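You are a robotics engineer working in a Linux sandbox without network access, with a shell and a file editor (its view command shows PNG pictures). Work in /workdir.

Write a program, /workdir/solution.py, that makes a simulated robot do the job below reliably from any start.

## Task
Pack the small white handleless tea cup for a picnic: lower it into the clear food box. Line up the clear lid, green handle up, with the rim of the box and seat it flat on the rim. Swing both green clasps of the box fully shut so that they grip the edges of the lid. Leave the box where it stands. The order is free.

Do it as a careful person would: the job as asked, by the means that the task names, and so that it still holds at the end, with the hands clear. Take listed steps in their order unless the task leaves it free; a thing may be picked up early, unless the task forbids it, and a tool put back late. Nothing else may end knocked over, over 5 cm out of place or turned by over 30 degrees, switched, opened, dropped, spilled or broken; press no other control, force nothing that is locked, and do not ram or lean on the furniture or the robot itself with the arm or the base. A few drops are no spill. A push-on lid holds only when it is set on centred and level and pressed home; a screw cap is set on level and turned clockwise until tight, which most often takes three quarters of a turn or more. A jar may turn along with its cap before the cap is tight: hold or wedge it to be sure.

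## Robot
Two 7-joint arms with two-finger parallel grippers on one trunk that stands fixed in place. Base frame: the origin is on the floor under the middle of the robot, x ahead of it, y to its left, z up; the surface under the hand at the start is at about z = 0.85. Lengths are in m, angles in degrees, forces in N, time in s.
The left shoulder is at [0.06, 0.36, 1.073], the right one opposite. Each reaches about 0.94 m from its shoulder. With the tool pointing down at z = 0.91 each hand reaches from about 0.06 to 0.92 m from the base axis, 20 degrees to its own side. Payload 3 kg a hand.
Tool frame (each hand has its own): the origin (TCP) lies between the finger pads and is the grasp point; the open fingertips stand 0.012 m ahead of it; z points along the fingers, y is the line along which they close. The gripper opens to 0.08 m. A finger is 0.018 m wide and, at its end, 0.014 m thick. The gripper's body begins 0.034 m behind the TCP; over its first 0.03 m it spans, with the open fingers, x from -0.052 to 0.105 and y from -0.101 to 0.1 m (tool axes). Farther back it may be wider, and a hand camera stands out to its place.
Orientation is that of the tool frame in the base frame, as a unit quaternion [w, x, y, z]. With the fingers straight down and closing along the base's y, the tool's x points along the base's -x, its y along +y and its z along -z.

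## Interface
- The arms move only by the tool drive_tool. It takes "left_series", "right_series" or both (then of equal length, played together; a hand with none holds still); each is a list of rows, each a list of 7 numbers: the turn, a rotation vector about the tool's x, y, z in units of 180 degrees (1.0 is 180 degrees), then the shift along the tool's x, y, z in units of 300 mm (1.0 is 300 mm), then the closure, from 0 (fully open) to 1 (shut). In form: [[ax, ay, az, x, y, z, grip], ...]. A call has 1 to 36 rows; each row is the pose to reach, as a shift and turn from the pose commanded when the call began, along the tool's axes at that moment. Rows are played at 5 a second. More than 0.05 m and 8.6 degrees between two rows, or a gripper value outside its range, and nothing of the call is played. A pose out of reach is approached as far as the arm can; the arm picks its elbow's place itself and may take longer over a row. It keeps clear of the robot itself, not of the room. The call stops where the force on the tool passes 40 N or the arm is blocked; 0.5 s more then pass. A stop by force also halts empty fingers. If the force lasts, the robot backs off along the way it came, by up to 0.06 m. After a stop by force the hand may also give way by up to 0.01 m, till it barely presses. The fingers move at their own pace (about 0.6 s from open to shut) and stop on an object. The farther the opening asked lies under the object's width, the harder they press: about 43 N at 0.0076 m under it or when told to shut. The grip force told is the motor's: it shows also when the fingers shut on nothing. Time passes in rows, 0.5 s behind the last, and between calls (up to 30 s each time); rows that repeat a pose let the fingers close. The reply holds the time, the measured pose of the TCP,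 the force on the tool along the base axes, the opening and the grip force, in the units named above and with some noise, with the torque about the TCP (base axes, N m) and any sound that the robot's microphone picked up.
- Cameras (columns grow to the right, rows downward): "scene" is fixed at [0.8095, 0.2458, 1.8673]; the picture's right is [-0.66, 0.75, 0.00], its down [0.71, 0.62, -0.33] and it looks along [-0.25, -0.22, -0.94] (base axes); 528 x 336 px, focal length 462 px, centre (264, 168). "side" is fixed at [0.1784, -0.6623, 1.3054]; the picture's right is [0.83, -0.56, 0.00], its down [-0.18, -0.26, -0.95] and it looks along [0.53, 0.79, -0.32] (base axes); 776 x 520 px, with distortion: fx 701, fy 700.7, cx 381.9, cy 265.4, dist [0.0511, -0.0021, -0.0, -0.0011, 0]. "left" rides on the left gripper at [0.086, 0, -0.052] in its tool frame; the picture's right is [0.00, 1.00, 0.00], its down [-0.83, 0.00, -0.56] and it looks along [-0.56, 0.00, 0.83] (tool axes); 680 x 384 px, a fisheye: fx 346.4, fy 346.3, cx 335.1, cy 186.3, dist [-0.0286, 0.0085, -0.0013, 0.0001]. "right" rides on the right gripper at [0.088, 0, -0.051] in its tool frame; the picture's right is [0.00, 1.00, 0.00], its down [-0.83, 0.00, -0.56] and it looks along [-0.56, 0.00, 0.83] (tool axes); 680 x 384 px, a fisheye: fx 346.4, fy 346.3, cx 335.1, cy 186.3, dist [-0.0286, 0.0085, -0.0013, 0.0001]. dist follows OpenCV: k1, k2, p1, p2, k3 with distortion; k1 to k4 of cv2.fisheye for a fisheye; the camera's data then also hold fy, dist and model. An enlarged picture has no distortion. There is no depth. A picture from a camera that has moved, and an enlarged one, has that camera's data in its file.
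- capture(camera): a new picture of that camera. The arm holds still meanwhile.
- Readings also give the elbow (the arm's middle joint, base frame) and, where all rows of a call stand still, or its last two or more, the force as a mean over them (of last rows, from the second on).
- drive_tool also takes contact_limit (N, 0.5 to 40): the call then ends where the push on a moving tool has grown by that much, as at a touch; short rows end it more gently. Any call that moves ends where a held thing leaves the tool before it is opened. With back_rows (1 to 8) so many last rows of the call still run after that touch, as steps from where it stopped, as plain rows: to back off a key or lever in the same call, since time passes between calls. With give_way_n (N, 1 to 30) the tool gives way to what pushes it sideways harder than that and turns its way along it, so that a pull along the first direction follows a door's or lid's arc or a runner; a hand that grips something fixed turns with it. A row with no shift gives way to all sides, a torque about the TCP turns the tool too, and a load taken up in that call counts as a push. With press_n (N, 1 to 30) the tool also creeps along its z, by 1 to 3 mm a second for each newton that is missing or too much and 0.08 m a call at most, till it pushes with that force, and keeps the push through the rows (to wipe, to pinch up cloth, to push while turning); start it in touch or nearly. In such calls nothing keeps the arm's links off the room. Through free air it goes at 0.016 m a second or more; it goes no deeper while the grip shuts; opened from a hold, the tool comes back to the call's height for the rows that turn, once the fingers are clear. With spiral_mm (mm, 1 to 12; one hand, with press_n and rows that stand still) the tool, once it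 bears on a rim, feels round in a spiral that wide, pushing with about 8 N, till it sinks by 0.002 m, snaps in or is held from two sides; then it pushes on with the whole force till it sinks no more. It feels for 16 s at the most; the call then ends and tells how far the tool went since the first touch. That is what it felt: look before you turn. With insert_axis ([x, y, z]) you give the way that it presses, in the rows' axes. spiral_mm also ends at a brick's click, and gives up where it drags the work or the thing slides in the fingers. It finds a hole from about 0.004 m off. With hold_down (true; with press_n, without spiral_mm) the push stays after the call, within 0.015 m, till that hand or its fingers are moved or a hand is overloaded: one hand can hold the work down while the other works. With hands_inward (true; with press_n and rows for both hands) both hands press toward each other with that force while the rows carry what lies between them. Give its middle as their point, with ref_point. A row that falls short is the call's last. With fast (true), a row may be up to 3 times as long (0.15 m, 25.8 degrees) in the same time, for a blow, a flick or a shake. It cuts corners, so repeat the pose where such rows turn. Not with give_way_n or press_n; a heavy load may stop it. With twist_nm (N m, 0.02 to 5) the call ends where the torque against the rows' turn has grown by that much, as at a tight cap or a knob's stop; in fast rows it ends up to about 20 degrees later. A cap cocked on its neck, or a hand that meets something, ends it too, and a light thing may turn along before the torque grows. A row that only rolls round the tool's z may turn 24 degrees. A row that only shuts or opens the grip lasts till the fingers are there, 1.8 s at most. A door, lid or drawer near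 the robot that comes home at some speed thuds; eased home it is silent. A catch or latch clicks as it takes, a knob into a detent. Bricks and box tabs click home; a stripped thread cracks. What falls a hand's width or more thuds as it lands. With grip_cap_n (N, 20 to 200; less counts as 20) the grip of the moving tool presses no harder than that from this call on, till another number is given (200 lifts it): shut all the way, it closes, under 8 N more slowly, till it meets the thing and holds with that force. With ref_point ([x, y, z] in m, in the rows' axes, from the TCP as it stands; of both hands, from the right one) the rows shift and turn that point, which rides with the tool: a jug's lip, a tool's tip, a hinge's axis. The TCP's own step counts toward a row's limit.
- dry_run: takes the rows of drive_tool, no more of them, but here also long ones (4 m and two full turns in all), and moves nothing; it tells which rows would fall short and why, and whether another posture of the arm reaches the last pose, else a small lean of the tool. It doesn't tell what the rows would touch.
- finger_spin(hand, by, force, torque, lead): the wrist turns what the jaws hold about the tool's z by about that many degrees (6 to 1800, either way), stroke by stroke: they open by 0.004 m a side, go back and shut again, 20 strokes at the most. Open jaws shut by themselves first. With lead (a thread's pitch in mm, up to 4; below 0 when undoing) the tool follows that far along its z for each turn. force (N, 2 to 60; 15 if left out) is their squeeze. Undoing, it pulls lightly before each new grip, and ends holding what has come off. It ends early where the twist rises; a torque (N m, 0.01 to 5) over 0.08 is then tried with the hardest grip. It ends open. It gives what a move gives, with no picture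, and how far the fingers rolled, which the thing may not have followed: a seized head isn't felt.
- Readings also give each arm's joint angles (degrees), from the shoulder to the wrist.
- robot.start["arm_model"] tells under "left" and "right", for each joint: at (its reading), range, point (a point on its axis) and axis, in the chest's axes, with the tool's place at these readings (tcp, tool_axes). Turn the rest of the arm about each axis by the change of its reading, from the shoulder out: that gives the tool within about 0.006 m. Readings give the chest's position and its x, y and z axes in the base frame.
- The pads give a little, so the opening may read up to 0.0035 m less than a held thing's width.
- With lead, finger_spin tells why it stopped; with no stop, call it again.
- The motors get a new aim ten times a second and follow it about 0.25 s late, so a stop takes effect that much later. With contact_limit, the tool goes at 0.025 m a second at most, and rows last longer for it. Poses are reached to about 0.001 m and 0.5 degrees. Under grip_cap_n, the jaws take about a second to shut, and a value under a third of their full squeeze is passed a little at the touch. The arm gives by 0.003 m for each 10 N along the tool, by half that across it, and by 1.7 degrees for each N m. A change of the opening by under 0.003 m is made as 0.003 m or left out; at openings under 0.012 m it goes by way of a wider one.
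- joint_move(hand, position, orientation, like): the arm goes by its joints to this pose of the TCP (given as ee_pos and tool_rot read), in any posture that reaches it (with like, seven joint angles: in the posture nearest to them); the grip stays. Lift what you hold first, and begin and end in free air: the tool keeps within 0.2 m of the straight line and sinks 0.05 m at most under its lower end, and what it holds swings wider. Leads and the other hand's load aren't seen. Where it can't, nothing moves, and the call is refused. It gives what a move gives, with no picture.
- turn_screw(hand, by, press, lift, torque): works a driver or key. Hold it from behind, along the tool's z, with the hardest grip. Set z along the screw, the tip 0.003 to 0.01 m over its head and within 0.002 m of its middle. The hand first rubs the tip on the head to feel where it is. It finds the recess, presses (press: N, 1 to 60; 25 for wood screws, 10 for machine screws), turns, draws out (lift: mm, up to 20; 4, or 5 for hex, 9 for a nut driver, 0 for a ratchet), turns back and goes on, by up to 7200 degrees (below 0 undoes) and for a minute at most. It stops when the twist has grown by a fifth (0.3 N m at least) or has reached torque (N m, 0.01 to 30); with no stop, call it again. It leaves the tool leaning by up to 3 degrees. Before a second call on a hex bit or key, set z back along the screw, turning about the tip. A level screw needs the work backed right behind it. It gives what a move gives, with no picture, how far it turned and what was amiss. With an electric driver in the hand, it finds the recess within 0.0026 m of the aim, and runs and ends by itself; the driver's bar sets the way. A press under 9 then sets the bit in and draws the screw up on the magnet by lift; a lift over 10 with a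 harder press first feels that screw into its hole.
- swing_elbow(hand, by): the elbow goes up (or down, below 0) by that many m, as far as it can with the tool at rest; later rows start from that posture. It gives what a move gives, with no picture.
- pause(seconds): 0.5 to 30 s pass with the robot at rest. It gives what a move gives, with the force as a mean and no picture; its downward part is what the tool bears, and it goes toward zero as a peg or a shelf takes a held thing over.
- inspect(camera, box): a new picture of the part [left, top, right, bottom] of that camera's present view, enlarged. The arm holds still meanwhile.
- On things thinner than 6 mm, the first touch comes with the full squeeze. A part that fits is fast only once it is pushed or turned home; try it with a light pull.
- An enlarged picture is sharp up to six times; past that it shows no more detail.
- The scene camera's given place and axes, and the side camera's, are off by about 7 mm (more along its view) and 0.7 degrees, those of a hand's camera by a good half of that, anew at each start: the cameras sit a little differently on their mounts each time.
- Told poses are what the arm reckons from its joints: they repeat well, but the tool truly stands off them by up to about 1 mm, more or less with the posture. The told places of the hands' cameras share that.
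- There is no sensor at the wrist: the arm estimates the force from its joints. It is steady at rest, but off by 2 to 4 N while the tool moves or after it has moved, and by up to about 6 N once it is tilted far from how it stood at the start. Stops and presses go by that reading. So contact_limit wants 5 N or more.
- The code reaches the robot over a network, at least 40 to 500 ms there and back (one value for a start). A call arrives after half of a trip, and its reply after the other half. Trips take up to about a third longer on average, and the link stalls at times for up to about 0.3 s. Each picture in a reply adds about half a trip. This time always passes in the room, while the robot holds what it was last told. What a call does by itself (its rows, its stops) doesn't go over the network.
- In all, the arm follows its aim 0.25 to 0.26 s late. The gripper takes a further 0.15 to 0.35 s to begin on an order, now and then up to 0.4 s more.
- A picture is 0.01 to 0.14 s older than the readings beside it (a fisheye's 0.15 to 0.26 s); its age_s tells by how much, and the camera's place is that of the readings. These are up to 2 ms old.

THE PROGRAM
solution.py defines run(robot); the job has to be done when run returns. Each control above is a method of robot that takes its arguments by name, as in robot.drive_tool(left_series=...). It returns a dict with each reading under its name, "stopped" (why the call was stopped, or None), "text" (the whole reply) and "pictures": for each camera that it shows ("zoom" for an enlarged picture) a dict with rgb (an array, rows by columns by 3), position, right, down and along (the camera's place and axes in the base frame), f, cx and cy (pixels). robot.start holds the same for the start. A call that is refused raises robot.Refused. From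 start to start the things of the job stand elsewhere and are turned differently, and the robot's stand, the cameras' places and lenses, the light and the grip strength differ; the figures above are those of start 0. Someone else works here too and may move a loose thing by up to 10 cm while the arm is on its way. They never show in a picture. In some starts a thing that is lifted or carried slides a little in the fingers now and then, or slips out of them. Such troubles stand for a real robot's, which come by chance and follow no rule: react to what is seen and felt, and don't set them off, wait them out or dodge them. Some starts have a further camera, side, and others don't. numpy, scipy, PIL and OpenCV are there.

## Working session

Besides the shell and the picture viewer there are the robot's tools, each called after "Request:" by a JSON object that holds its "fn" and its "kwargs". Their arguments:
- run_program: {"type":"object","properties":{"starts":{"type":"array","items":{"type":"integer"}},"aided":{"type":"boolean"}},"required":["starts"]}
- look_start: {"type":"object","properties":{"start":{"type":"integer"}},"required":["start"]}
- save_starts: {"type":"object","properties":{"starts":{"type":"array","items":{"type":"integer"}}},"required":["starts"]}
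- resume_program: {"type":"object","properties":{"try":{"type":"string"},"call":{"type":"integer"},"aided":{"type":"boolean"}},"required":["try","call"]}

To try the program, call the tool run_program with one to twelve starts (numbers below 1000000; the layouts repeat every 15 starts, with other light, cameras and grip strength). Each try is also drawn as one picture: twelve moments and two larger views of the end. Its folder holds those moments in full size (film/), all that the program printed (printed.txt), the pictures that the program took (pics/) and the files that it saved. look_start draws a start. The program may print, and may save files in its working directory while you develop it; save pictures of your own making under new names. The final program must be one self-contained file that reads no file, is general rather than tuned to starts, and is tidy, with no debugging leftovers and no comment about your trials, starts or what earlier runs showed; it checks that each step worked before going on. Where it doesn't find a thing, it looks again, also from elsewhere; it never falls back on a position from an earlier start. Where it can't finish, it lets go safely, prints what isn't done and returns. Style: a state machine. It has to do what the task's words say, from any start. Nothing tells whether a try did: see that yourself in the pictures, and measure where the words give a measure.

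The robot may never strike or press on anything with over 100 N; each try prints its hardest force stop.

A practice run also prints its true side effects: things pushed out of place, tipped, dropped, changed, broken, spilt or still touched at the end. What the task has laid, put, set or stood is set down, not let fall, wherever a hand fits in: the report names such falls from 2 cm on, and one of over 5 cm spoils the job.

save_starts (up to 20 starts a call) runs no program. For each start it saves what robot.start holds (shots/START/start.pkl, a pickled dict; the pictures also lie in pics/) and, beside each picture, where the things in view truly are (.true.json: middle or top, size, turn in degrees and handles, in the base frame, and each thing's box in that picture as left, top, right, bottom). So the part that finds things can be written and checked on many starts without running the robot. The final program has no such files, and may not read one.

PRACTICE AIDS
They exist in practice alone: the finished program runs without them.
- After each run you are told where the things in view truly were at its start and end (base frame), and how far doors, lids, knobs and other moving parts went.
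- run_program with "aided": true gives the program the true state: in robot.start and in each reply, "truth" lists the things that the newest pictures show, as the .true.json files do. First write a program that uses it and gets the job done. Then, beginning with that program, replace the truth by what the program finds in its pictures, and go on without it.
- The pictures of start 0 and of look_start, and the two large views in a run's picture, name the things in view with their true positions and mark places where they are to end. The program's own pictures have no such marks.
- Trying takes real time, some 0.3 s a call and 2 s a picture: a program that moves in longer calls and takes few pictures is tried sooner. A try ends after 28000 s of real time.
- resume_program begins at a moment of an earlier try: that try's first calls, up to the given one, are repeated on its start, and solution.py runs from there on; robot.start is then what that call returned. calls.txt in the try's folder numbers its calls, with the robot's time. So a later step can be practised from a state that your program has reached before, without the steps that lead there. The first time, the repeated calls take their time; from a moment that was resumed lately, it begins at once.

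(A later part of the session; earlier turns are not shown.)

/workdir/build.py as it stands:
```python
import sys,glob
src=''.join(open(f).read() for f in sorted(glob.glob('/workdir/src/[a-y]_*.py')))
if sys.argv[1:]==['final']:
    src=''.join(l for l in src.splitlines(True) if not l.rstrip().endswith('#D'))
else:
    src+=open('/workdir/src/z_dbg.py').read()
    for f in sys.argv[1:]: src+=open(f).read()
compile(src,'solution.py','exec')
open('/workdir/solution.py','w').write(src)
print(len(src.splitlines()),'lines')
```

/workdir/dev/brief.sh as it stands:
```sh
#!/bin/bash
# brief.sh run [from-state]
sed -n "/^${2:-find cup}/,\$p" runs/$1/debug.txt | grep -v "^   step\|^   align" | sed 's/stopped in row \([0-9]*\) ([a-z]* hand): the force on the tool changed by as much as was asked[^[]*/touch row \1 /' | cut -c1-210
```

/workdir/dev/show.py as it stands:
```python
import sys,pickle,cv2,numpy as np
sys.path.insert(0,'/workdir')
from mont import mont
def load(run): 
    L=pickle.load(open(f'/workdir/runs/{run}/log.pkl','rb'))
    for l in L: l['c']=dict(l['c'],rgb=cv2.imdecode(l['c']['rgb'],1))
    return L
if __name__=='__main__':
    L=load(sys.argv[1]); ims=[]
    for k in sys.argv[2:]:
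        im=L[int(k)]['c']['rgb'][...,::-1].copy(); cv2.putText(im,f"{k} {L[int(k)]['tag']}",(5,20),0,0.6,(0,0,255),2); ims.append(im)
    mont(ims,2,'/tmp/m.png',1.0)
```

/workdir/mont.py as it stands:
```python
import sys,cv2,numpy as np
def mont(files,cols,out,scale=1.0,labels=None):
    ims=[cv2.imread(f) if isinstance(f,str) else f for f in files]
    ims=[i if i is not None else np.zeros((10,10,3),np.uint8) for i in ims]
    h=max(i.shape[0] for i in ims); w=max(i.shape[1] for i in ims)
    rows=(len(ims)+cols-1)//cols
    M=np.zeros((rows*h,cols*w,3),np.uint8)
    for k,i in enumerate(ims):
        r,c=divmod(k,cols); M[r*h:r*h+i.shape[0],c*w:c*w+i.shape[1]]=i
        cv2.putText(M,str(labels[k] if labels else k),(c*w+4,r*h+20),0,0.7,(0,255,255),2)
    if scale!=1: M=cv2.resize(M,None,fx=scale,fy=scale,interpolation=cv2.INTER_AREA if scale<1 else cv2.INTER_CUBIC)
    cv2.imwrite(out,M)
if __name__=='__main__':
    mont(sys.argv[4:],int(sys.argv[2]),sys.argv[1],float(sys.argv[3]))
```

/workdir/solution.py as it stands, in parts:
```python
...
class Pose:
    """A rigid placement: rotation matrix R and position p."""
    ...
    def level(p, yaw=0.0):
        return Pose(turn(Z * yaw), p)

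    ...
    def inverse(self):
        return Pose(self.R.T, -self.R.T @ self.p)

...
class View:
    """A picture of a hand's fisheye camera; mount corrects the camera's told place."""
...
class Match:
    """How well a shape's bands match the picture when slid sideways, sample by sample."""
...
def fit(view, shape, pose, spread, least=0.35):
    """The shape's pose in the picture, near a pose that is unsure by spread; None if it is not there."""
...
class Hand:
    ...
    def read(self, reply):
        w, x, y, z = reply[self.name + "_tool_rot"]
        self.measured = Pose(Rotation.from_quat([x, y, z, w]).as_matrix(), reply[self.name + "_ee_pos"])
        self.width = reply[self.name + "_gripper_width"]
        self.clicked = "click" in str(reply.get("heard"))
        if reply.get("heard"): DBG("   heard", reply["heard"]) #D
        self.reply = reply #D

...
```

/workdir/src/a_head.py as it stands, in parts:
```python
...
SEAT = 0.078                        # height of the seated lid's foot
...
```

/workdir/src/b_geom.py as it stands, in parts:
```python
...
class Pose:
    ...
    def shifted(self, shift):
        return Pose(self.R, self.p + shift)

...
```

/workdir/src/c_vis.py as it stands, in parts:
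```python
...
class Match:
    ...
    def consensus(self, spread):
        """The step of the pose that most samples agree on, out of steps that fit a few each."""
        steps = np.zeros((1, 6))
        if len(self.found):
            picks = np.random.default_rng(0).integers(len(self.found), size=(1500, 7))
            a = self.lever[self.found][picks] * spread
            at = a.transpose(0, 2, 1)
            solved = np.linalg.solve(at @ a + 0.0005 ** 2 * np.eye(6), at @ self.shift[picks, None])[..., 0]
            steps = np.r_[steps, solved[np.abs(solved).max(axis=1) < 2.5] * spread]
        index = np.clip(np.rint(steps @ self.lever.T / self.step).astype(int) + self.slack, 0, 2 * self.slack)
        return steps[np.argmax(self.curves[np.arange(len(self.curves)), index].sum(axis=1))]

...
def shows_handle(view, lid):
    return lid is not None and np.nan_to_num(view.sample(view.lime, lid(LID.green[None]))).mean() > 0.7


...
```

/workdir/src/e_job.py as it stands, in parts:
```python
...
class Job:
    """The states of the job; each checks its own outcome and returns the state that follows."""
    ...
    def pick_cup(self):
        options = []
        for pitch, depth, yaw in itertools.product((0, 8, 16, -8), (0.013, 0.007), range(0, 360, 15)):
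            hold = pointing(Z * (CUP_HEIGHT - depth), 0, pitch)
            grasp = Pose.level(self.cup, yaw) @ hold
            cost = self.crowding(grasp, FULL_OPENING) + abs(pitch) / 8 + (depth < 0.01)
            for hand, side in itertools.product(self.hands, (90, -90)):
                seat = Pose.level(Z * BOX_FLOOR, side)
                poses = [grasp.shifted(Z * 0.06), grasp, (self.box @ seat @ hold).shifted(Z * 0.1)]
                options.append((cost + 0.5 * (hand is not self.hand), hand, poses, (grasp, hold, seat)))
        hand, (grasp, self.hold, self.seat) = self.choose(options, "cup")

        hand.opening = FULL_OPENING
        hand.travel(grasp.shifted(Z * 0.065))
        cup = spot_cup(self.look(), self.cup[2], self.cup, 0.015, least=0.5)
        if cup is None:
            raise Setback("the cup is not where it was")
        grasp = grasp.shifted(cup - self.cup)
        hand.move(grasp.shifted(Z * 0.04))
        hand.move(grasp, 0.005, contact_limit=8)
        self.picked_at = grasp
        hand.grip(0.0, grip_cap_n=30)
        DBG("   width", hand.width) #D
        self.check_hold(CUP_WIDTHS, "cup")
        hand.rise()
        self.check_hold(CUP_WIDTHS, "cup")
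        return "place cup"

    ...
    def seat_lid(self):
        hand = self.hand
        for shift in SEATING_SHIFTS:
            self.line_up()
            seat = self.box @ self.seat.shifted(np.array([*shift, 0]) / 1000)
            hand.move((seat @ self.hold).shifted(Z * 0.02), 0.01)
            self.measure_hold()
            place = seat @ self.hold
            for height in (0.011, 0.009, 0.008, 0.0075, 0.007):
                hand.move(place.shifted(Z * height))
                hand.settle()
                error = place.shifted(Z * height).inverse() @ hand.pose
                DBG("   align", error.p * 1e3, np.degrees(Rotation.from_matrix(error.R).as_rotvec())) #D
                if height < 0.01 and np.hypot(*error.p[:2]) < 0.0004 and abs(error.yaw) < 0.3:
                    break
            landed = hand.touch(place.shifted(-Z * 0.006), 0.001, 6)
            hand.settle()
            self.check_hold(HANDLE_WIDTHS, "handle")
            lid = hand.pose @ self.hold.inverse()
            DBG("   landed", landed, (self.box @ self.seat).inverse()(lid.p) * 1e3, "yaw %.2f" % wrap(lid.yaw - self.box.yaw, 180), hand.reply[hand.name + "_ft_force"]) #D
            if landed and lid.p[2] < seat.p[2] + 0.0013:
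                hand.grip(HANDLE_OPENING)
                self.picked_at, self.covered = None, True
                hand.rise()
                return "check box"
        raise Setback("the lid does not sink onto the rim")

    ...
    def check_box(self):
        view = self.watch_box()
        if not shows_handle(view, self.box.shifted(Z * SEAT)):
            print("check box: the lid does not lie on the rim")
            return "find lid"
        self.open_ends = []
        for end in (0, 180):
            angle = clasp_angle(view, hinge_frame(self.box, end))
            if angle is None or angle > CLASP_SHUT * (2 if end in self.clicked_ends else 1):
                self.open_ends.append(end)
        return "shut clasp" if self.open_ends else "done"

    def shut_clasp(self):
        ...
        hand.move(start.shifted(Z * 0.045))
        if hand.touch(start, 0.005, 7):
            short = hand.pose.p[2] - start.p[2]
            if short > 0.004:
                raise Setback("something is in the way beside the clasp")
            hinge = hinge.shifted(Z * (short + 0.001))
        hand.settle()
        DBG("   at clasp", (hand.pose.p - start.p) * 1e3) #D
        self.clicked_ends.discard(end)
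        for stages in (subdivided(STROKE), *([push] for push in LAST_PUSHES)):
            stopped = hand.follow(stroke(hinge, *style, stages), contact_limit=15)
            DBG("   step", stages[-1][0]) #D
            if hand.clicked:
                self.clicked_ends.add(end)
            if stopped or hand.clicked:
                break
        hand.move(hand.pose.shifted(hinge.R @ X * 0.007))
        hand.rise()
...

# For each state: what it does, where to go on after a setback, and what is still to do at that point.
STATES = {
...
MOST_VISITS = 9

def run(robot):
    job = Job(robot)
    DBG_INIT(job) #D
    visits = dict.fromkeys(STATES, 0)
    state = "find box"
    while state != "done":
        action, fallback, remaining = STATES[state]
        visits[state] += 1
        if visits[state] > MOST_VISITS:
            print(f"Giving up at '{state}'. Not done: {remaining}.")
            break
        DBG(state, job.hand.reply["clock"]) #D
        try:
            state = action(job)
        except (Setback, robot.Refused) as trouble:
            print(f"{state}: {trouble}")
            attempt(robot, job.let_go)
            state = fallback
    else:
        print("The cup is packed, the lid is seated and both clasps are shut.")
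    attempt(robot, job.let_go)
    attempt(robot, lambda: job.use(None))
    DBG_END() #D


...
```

```bash
cd /workdir && dev/brief.sh 027_start28 "check box"; dev/brief.sh 027_start33 "seat lid" | head -14;  dev/brief.sh 027_start34 "seat lid" | head -24; dev/brief.sh 026_start14 "seat lid" | head -24
```

```text
check box 155.6
  look#22 right t 159.9  cup [0.612, 0.043, 0.889] -179.0 0; box [0.611, 0.042, 0.891] 116.0 0; lid [0.612, 0.042, 0.947] 116.0 0; c 100.1; c 100.1;
   fit covered q 0.59 green 1.00 [611.8  42.2 849.8] yaw 25.87 tilt 0.03 moved [ 0.8 -0.2  0. ]
   clasp 102.0 0.95 shut 0.50 open 0.95
   clasp 100.0 0.95 shut 0.50 open 0.95
shut clasp 159.9
   chose left cost 4.08 strain 0.09 spare 0.068 twist [91, 92] yaw 26 lean 15 [15, True, -1]
  look#23 left t 170.5  cup [0.612, 0.043, 0.889] -179.0 0; box [0.611, 0.042, 0.891] 116.0 0; lid [0.612, 0.042, 0.947] 116.0 0; c 100.1; c 100.1;
   fit covered q 0.61 green 1.00 [612.1  42.8 849. ] yaw 26.20 tilt 0.07 moved [ 0.3  0.7 -0.8]
  look#24 left t 177.4  cup [0.612, 0.043, 0.889] -179.0 0; box [0.611, 0.042, 0.891] 116.0 0; lid [0.612, 0.042, 0.947] 116.0 0; c 100.1; c 100.1;
   clasp 108.0 0.91 shut 0.45 open 0.91
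   at clasp [-0.2  0.5 -0.1]
   heard click
check box 195.2
  look#25 left t 199.9  cup [0.607, 0.041, 0.889] -179.0 0; box [0.606, 0.04, 0.891] 116.0 0; lid [0.606, 0.039, 0.947] 116.0 0; c 100.1; c 0.1;
   fit covered q 0.61 green 1.00 [606.5  40.2 848.8] yaw 26.48 tilt 0.03 moved [-5.6 -2.6 -0.2]
   clasp 6.0 0.95 shut 0.95 open 0.79
   clasp 110.0 0.82 shut 0.46 open 0.82
shut clasp 199.9
   chose left cost 0.27 strain 0.27 spare 0.262 twist [111, 109] yaw 26 lean 15 [15, False, -1]
  look#26 left t 206.4  cup [0.607, 0.041, 0.889] -179.0 0; box [0.606, 0.04, 0.891] 116.0 0; lid [0.606, 0.039, 0.947] 116.0 0; c 100.1; c 0.1;
   clasp 96.0 0.92 shut 0.00 open 0.92
   at clasp [ 0.  -0.4 -0.2]
   heard click
check box 223.8
  look#27 left t 228.2  cup [0.613, 0.043, 0.889] -179.0 0; box [0.612, 0.043, 0.891] 116.0 0; lid [0.613, 0.043, 0.947] 116.0 0; c -0.0; c 0.0;
   fit covered q 0.16 green 1.00 [609.3  41.4 848.6] yaw 26.33 tilt 0.04 moved [ 2.7  1.2 -0.2]
   spot covered 0.80
   fit covered q 0.15 green 1.00 [609.4  41.4 848.5] yaw 26.33 tilt 0.04 moved [-0.6 -1.1 -0.3]
  look#28 left t 232.7  cup [0.613, 0.043, 0.889] -179.0 0; box [0.612, 0.043, 0.891] 116.0 0; lid [0.613, 0.043, 0.947] 116.0 0; c -0.0; c 0.0;
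   fit covered q 0.13 green 0.89 [607.7  41.2 848.7] yaw 26.38 tilt 0.07 moved [ 1.2  0.9 -0.1]
   spot covered 0.84
   fit covered q 0.13 green 0.89 [607.8  41.1 848.7] yaw 26.38 tilt 0.03 moved [ 2.8  1.1 -0.1]
  look#29 left t 241.3  cup [0.613, 0.043, 0.889] -179.0 0; box [0.612, 0.043, 0.891] 116.0 0; lid [0.613, 0.043, 0.947] 116.0 0; c -0.0; c 0.0;
   fit covered q 0.77 green 1.00 [612.9  43.7 848.5] yaw 26.44 tilt 0.01 moved [ 6.4  3.5 -0.3]
   clasp 10.0 0.88 shut 0.88 open 0.75
   clasp 4.0 0.91 shut 0.91 open 0.26
seat lid 126.0
  look#17 left t 132.3  cup [0.62, 0.183, 0.889] -173.0 0; box [0.621, 0.183, 0.891] 161.0 0; lid [0.63, 0.208, 0.985] 161.0 1; c 100.0; c 100.0;
   fit lid q 0.62 green 0.40 [630.8 207.6 965.5] yaw 70.68 tilt 1.05 moved [ 0.8  1.9 -0.3]
   fit box q 0.46 green 0.65 [619.7 183.  851.8] yaw 70.82 tilt 0.36 moved [-1.   1.5  1.6]
  look#18 left t 136.5  cup [0.62, 0.183, 0.889] -173.0 0; box [0.621, 0.183, 0.891] 161.0 0; lid [0.62, 0.184, 0.969] 161.0 0; c 100.0; c 100.0;
   fit lid q 0.63 green 0.37 [619.5 183.  949.8] yaw 70.78 tilt 0.19 moved [-0.2 -0.2 -0.1]
   stop touch row 12 [624.2 192.5 958.5] [1.3, -0.1, 1.2]
   landed True [-0.1 -0.5 -2.4] yaw -0.04 [1.3, -0.1, 1.1]
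check box 157.8
  look#19 left t 162.7  cup [0.62, 0.183, 0.889] -173.0 0; box [0.621, 0.183, 0.891] 161.0 0; lid [0.621, 0.184, 0.947] 161.0 0; c 100.1; c 100.1;
   fit covered q 0.65 green 1.00 [620.5 182.4 849.7] yaw 70.65 tilt 0.40 moved [ 0.9 -0.6 -2.1]
   clasp 98.0 0.95 shut 0.49 open 0.95
   clasp 98.0 0.95 shut 0.50 open 0.95
shut clasp 162.7
seat lid 118.4
  look#17 left t 124.8  cup [0.632, 0.181, 0.889] -12.0 0; box [0.632, 0.18, 0.891] 87.0 0; lid [0.608, 0.182, 0.987] -93.0 1; c 100.0; c 100.0;
   fit lid q 0.58 green 0.42 [606.6 183.9 967.4] yaw 176.52 tilt 0.66 moved [0.2 2.2 0.2]
   fit box q 0.58 green 0.65 [631.1 181.3 848.4] yaw 176.81 tilt 0.32 moved [ 0.2 -0.3 -0.8]
  look#18 left t 128.1  cup [0.632, 0.181, 0.889] -12.0 0; box [0.632, 0.18, 0.891] 87.0 0; lid [0.632, 0.179, 0.966] -93.0 1; c 100.0; c 100.0;
   fit lid q 0.60 green 0.40 [631.  181.9 945.8] yaw 176.52 tilt 0.70 moved [-0.1 -0.1  0.2]
   stop touch row 7 [620.1 179.2 963.2] [-1.3, -0.2, 0.0]
   landed True [-1.   0.2  5.1] yaw 0.29 [-1.4, -0.1, 0.0]
  look#19 left t 146.7  cup [0.632, 0.181, 0.889] -12.0 0; box [0.632, 0.18, 0.891] 87.0 0; lid [0.607, 0.18, 0.986] -93.0 1; c 100.0; c 100.0;
   fit lid q 0.60 green 0.42 [604.9 182.5 966.2] yaw 176.66 tilt 0.16 moved [-0.3 -0.1 -0.2]
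   fit box q 0.59 green 0.63 [630.7 181.3 848.2] yaw 176.76 tilt 0.26 moved [-0.4  0.1 -0.2]
  look#20 left t 150.0  cup [0.632, 0.181, 0.889] -12.0 0; box [0.632, 0.18, 0.891] 87.0 0; lid [0.632, 0.179, 0.966] -93.0 1; c 100.0; c 100.0;
   fit lid q 0.59 green 0.41 [630.3 181.4 945.7] yaw 176.81 tilt 0.76 moved [-0.1 -0.1 -0.3]
   stop touch row 13 [619.8 179.8 958.7] [-0.7, -0.1, 0.8]
   landed True [-0.7  0.2  0.8] yaw 0.05 [-0.8, -1.2, 0.6]
check box 162.0
  look#21 left t 166.3  cup [0.632, 0.181, 0.889] -12.0 0; box [0.632, 0.18, 0.891] 87.0 0; lid [0.632, 0.18, 0.947] -93.0 0; c 100.1; c 100.1;
   fit covered q 0.56 green 1.00 [630.8 181.7 848.7] yaw 177.19 tilt 0.16 moved [0.2 0.4 0.5]
   clasp 100.0 0.95 shut 0.51 open 0.95
   clasp 102.0 0.95 shut 0.50 open 0.95
shut clasp 166.3
   chose left cost 24.90 strain 0.44 spare 0.046 twist [-121, -120] yaw -183 lean 8 [8, False, -1]
  look#22 left t 172.8  cup [0.632, 0.181, 0.889] -12.0 0; box [0.632, 0.18, 0.891] 87.0 0; lid [0.632, 0.18, 0.947] -93.0 0; c 100.1; c 100.1;
   clasp 98.0 0.84 shut 0.00 open 0.84
seat lid 118.3
  look#17 right t 123.3  cup [0.663, 0.004, 0.889] 175.0 0; box [0.663, 0.003, 0.891] -70.0 0; lid [0.64, -0.006, 0.989] -70.0 6; c 100.0; c 100.0;
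   fit lid q 0.62 green 0.18 [637.8  -4.1 969.2] yaw -161.18 tilt 4.10 moved [-2.   2.3  0.1]
   fit box q 0.55 green 0.66 [662.2   2.6 848.4] yaw 19.18 tilt 0.39 moved [ 0.3 -0.9 -1.6]
  look#18 right t 127.1  cup [0.663, 0.004, 0.889] 175.0 0; box [0.663, 0.003, 0.891] -70.0 0; lid [0.663, 0.001, 0.967] -70.0 2; c 100.0; c 100.0;
   fit lid q 0.62 green 0.23 [661.9   1.8 946.9] yaw -160.89 tilt 0.54 moved [ 0.5 -0.5  0.5]
   stop touch row 8 [652.1  -2.7 960.1] [-1.4, -0.2, 2.4]
   landed True [-0.6  0.2  3.3] yaw -0.18 [-1.6, 0.1, 1.8]
  look#19 right t 148.2  cup [0.663, 0.004, 0.889] 175.0 0; box [0.663, 0.003, 0.891] -70.0 0; lid [0.639, -0.007, 0.986] -70.0 2; c 100.1; c 100.1;
   fit lid q 0.57 green 0.24 [637.6  -6.7 966.3] yaw -160.31 tilt 0.95 moved [-0.2  0.6 -0. ]
   fit box q 0.57 green 0.66 [662.4   2.7 848.6] yaw 19.34 tilt 0.39 moved [0.1 0.1 0.2]
  look#20 right t 152.0  cup [0.663, 0.004, 0.889] 175.0 0; box [0.663, 0.003, 0.891] -70.0 0; lid [0.664, 0.002, 0.966] -70.0 1; c 100.1; c 100.1;
   fit lid q 0.62 green 0.21 [662.3   2.1 946.2] yaw -160.91 tilt 0.54 moved [-0.3 -0.2 -0.1]
   stop touch row 13 [651.8  -2.4 957.4] [-1.1, -1.9, 3.7]
   landed True [-0.1 -0.7  0.6] yaw -0.12 [-2.0, -1.2, 3.2]
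check box 165.4
  look#21 right t 170.0  cup [0.663, 0.004, 0.889] 175.0 0; box [0.663, 0.003, 0.891] -70.0 0; lid [0.664, 0.003, 0.947] -70.0 0; c 100.1; c 100.1;
   fit covered q 0.62 green 1.00 [663.2   1.9 848.5] yaw 19.53 tilt 0.13 moved [ 0.8 -0.7 -0.1]
   clasp 100.0 0.95 shut 0.52 open 0.95
   clasp 100.0 0.95 shut 0.50 open 0.95
shut clasp 170.0
   SHORT [0.2 1.5 3.9]  0.0
right_joint angles: [-42.7, -37.4, 21.6, 131.5, 12.5, 83.9, -26.3]
right_elbow: [-0.0151, -0.249, 1.371]
```

```bash
cd /workdir && cat > dev/t_cons.py <<'EOF'
import sys,glob,os,pickle
sys.path.insert(0,'/workdir'); sys.path.insert(0,'/workdir/dev')
from show import load
import solution as S, numpy as np
S.DBG=lambda *a: None
def rawfit(v,shape,pose,spread):
    q=[]; orig=S.Match.quality
    def spy(self): r=orig(self); q.append(r); return 1
    S.Match.quality=spy; p=S.fit(v,shape,pose,spread); S.Match.quality=orig
    return p,q[-1]
rng=np.random.default_rng(0); n=0; bad=[]; qs=[]
for run in sorted(sum((glob.glob(f'/workdir/runs/{p}_*') for p in sys.argv[2:]),[])):
    r=os.path.basename(run)
    for i,l in enumerate(load(r)):
        if l['tag'] not in sys.argv[1].split(','): continue
        T={t['name']:t for t in l['truth'] or []}
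        if 'clear food box' not in T: continue
        if l['tag']=='seat lid' and l['p'][2]<0.99: continue
        b=T['clear food box']; true=S.Pose.level([*b['centre'][:2],l['box'][1][2]],b['yaw']+90)
        v=S.View(l['c'],S.Pose(*l['mount']))
        for d in (-8,-5,5,8):
            p,q=rawfit(v,S.COVERED_BOX if l['tag']=='check box' else S.BOX,true@S.Pose.level([d/1e3,rng.normal()*0.002,0],rng.normal()),S.STANDING)
            e=true.inverse()(p.p)*1e3; n+=1; qs.append(q)
            if q<0.35 or np.abs(e[:2]).max()>3: bad.append((r,i,d,round(q,2),e.round(1)))
print(n,'fits',len(bad),'bad; q pct',np.percentile(qs,[1,5,50]).round(2))
for b in bad: print(*b)
EOF
cd /tmp && time python3 /workdir/dev/t_cons.py "check box" 026 027; cd /workdir; python3 dev/show.py 027_start28 27 28 29 25
```

```text
284 fits 9 bad; q pct [0.1 0.5 0.6]
026_start20 25 -8 0.04 [-7.9 -0.2  0.6]
027_start28 27 -8 0.15 [ 3.   0.4 -0.4]
027_start28 27 -5 0.15 [ 3.   0.3 -0.4]
027_start28 27 5 0.15 [ 3.   0.3 -0.3]
027_start28 27 8 0.15 [ 3.1  0.3 -0.3]
027_start28 28 -8 0.13 [ 4.6 -0.1 -0.3]
027_start28 28 -5 0.13 [ 4.6 -0.1 -0.3]
027_start28 28 5 0.13 [ 4.6 -0.1 -0.2]
027_start28 28 8 0.13 [ 4.6 -0.1 -0.3]
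real	0m32.566s
user	0m56.189s
sys	0m0.389s
```

View /tmp/m.png

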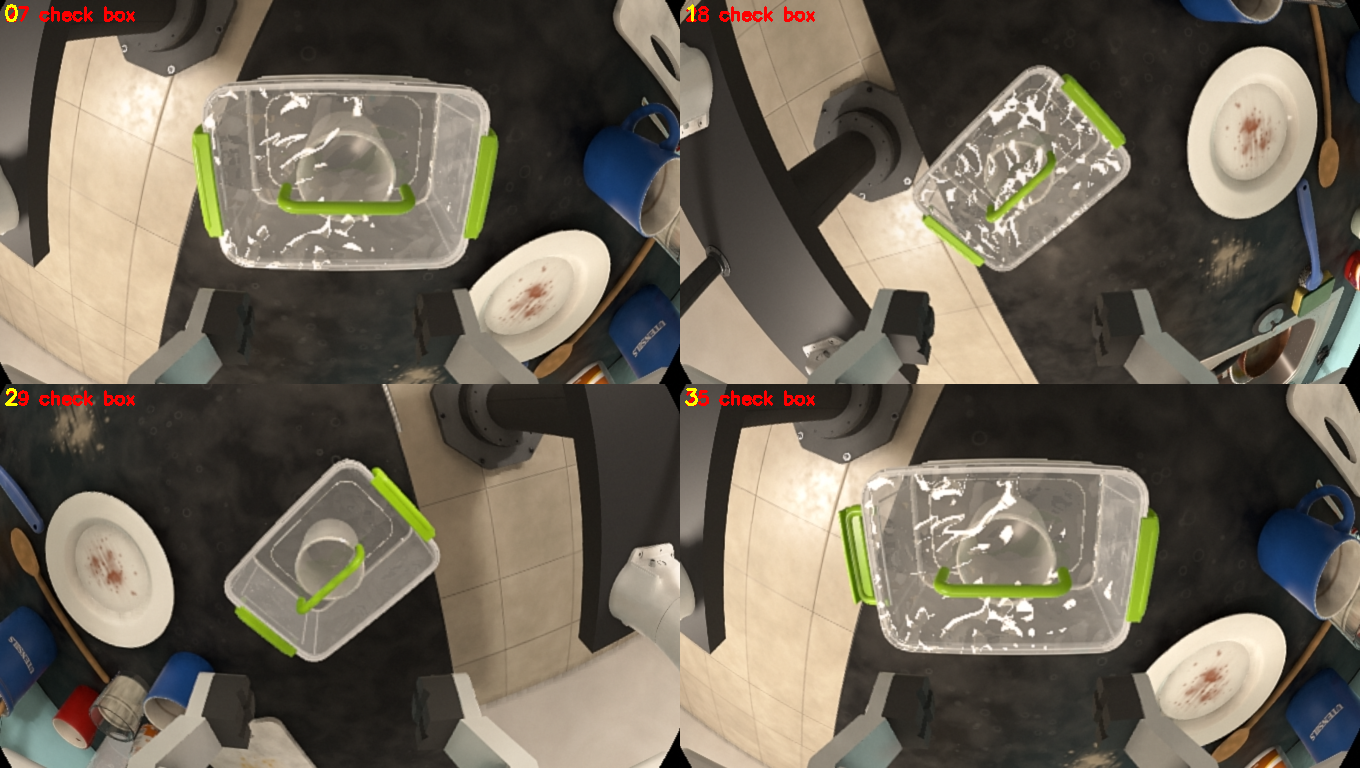

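```bash
cd /workdir && python3 - <<'EOF'
p='src/c_vis.py'; s=open(p).read()
s=s.replace('''        return steps[np.argmax(self.curves[np.arange(len(self.curves)), index].sum(axis=1))]''','''        sides, corners = self.parts
        votes = 0.5 + 0.5 * sides + 1.5 * corners  # a clasp may hide the middle of an end
        return steps[np.argmax(self.curves[np.arange(len(self.curves)), index] @ votes)]''')
open(p,'w').write(s)
EOF
cp solution.py /tmp/old_solution.py; cd /tmp; python3 /workdir/dev/t_cons.py "seat lid,place cup,check cup" 023 024 026 027 | tail -20; cd /workdir; python3 build.py; cd /tmp;  python3 /workdir/dev/t_cons.py "check box" 023 024 026 027;  python3 /workdir/dev/t_cons.py "seat lid,place cup,check cup" 023 024 026 027 | tail -20
```

```text
512 fits 2 bad; q pct [0.4 0.4 0.6]
023_start3 17 -8 0.14 [-26.4   1.5  -1.1]
027_start33 17 -8 0.23 [-19.6  -0.9   1.7]
979 lines
536 fits 0 bad; q pct [0.4 0.5 0.6]
512 fits 1 bad; q pct [0.4 0.4 0.6]
027_start33 17 -8 0.23 [-19.6  -0.9   1.6]
```

```bash
cd /workdir && python3 - <<'EOF'
p='src/e_job.py'; s=open(p).read()
s=s.replace('0.015, least=0.5)','0.015, least=0.45)')
s=s.replace('seat.p[2] + 0.0013','seat.p[2] + 0.0016')
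s=s.replace('''        self.clicked_ends.discard(end)
''','')
s=s.replace('''        if not shows_handle(view, self.box.shifted(Z * SEAT)):''','''        if not self.clicked_ends and not shows_handle(view, self.box.shifted(Z * SEAT)):''')
old=s[s.index('# For each state: what it does'):s.index('def run(robot):')]
new='''# For each state: what it does, how often at most, where to go on after a setback, and what is still to do.
STATES = {
    "find box": (Job.find_box, 5, "find box", "cup, lid and clasps"),
    "calibrate": (Job.calibrate, 5, "find box", "cup, lid and clasps"),
    "find cup": (Job.find_cup, 9, "find cup", "cup, lid and clasps"),
    "pick cup": (Job.pick_cup, 9, "find cup", "cup, lid and clasps"),
    "place cup": (Job.place_cup, 9, "find cup", "cup, lid and clasps"),
    "check cup": (Job.check_cup, 9, "find cup", "cup, lid and clasps"),
    "find lid": (Job.find_lid, 9, "find lid", "lid and clasps"),
    "pick lid": (Job.pick_lid, 9, "find lid", "lid and clasps"),
    "seat lid": (Job.seat_lid, 9, "find lid", "lid and clasps"),
    "check box": (Job.check_box, 12, "check box", "clasps"),
    "shut clasp": (Job.shut_clasp, 6, "check box", "clasps"),
}


'''
s=s.replace(old,new)
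s=s.replace('action, fallback, remaining = STATES[state]','action, most_visits, fallback, remaining = STATES[state]').replace('> MOST_VISITS','> most_visits')
open(p,'w').write(s)
EOF
python3 build.py
```

```text
977 lines
```

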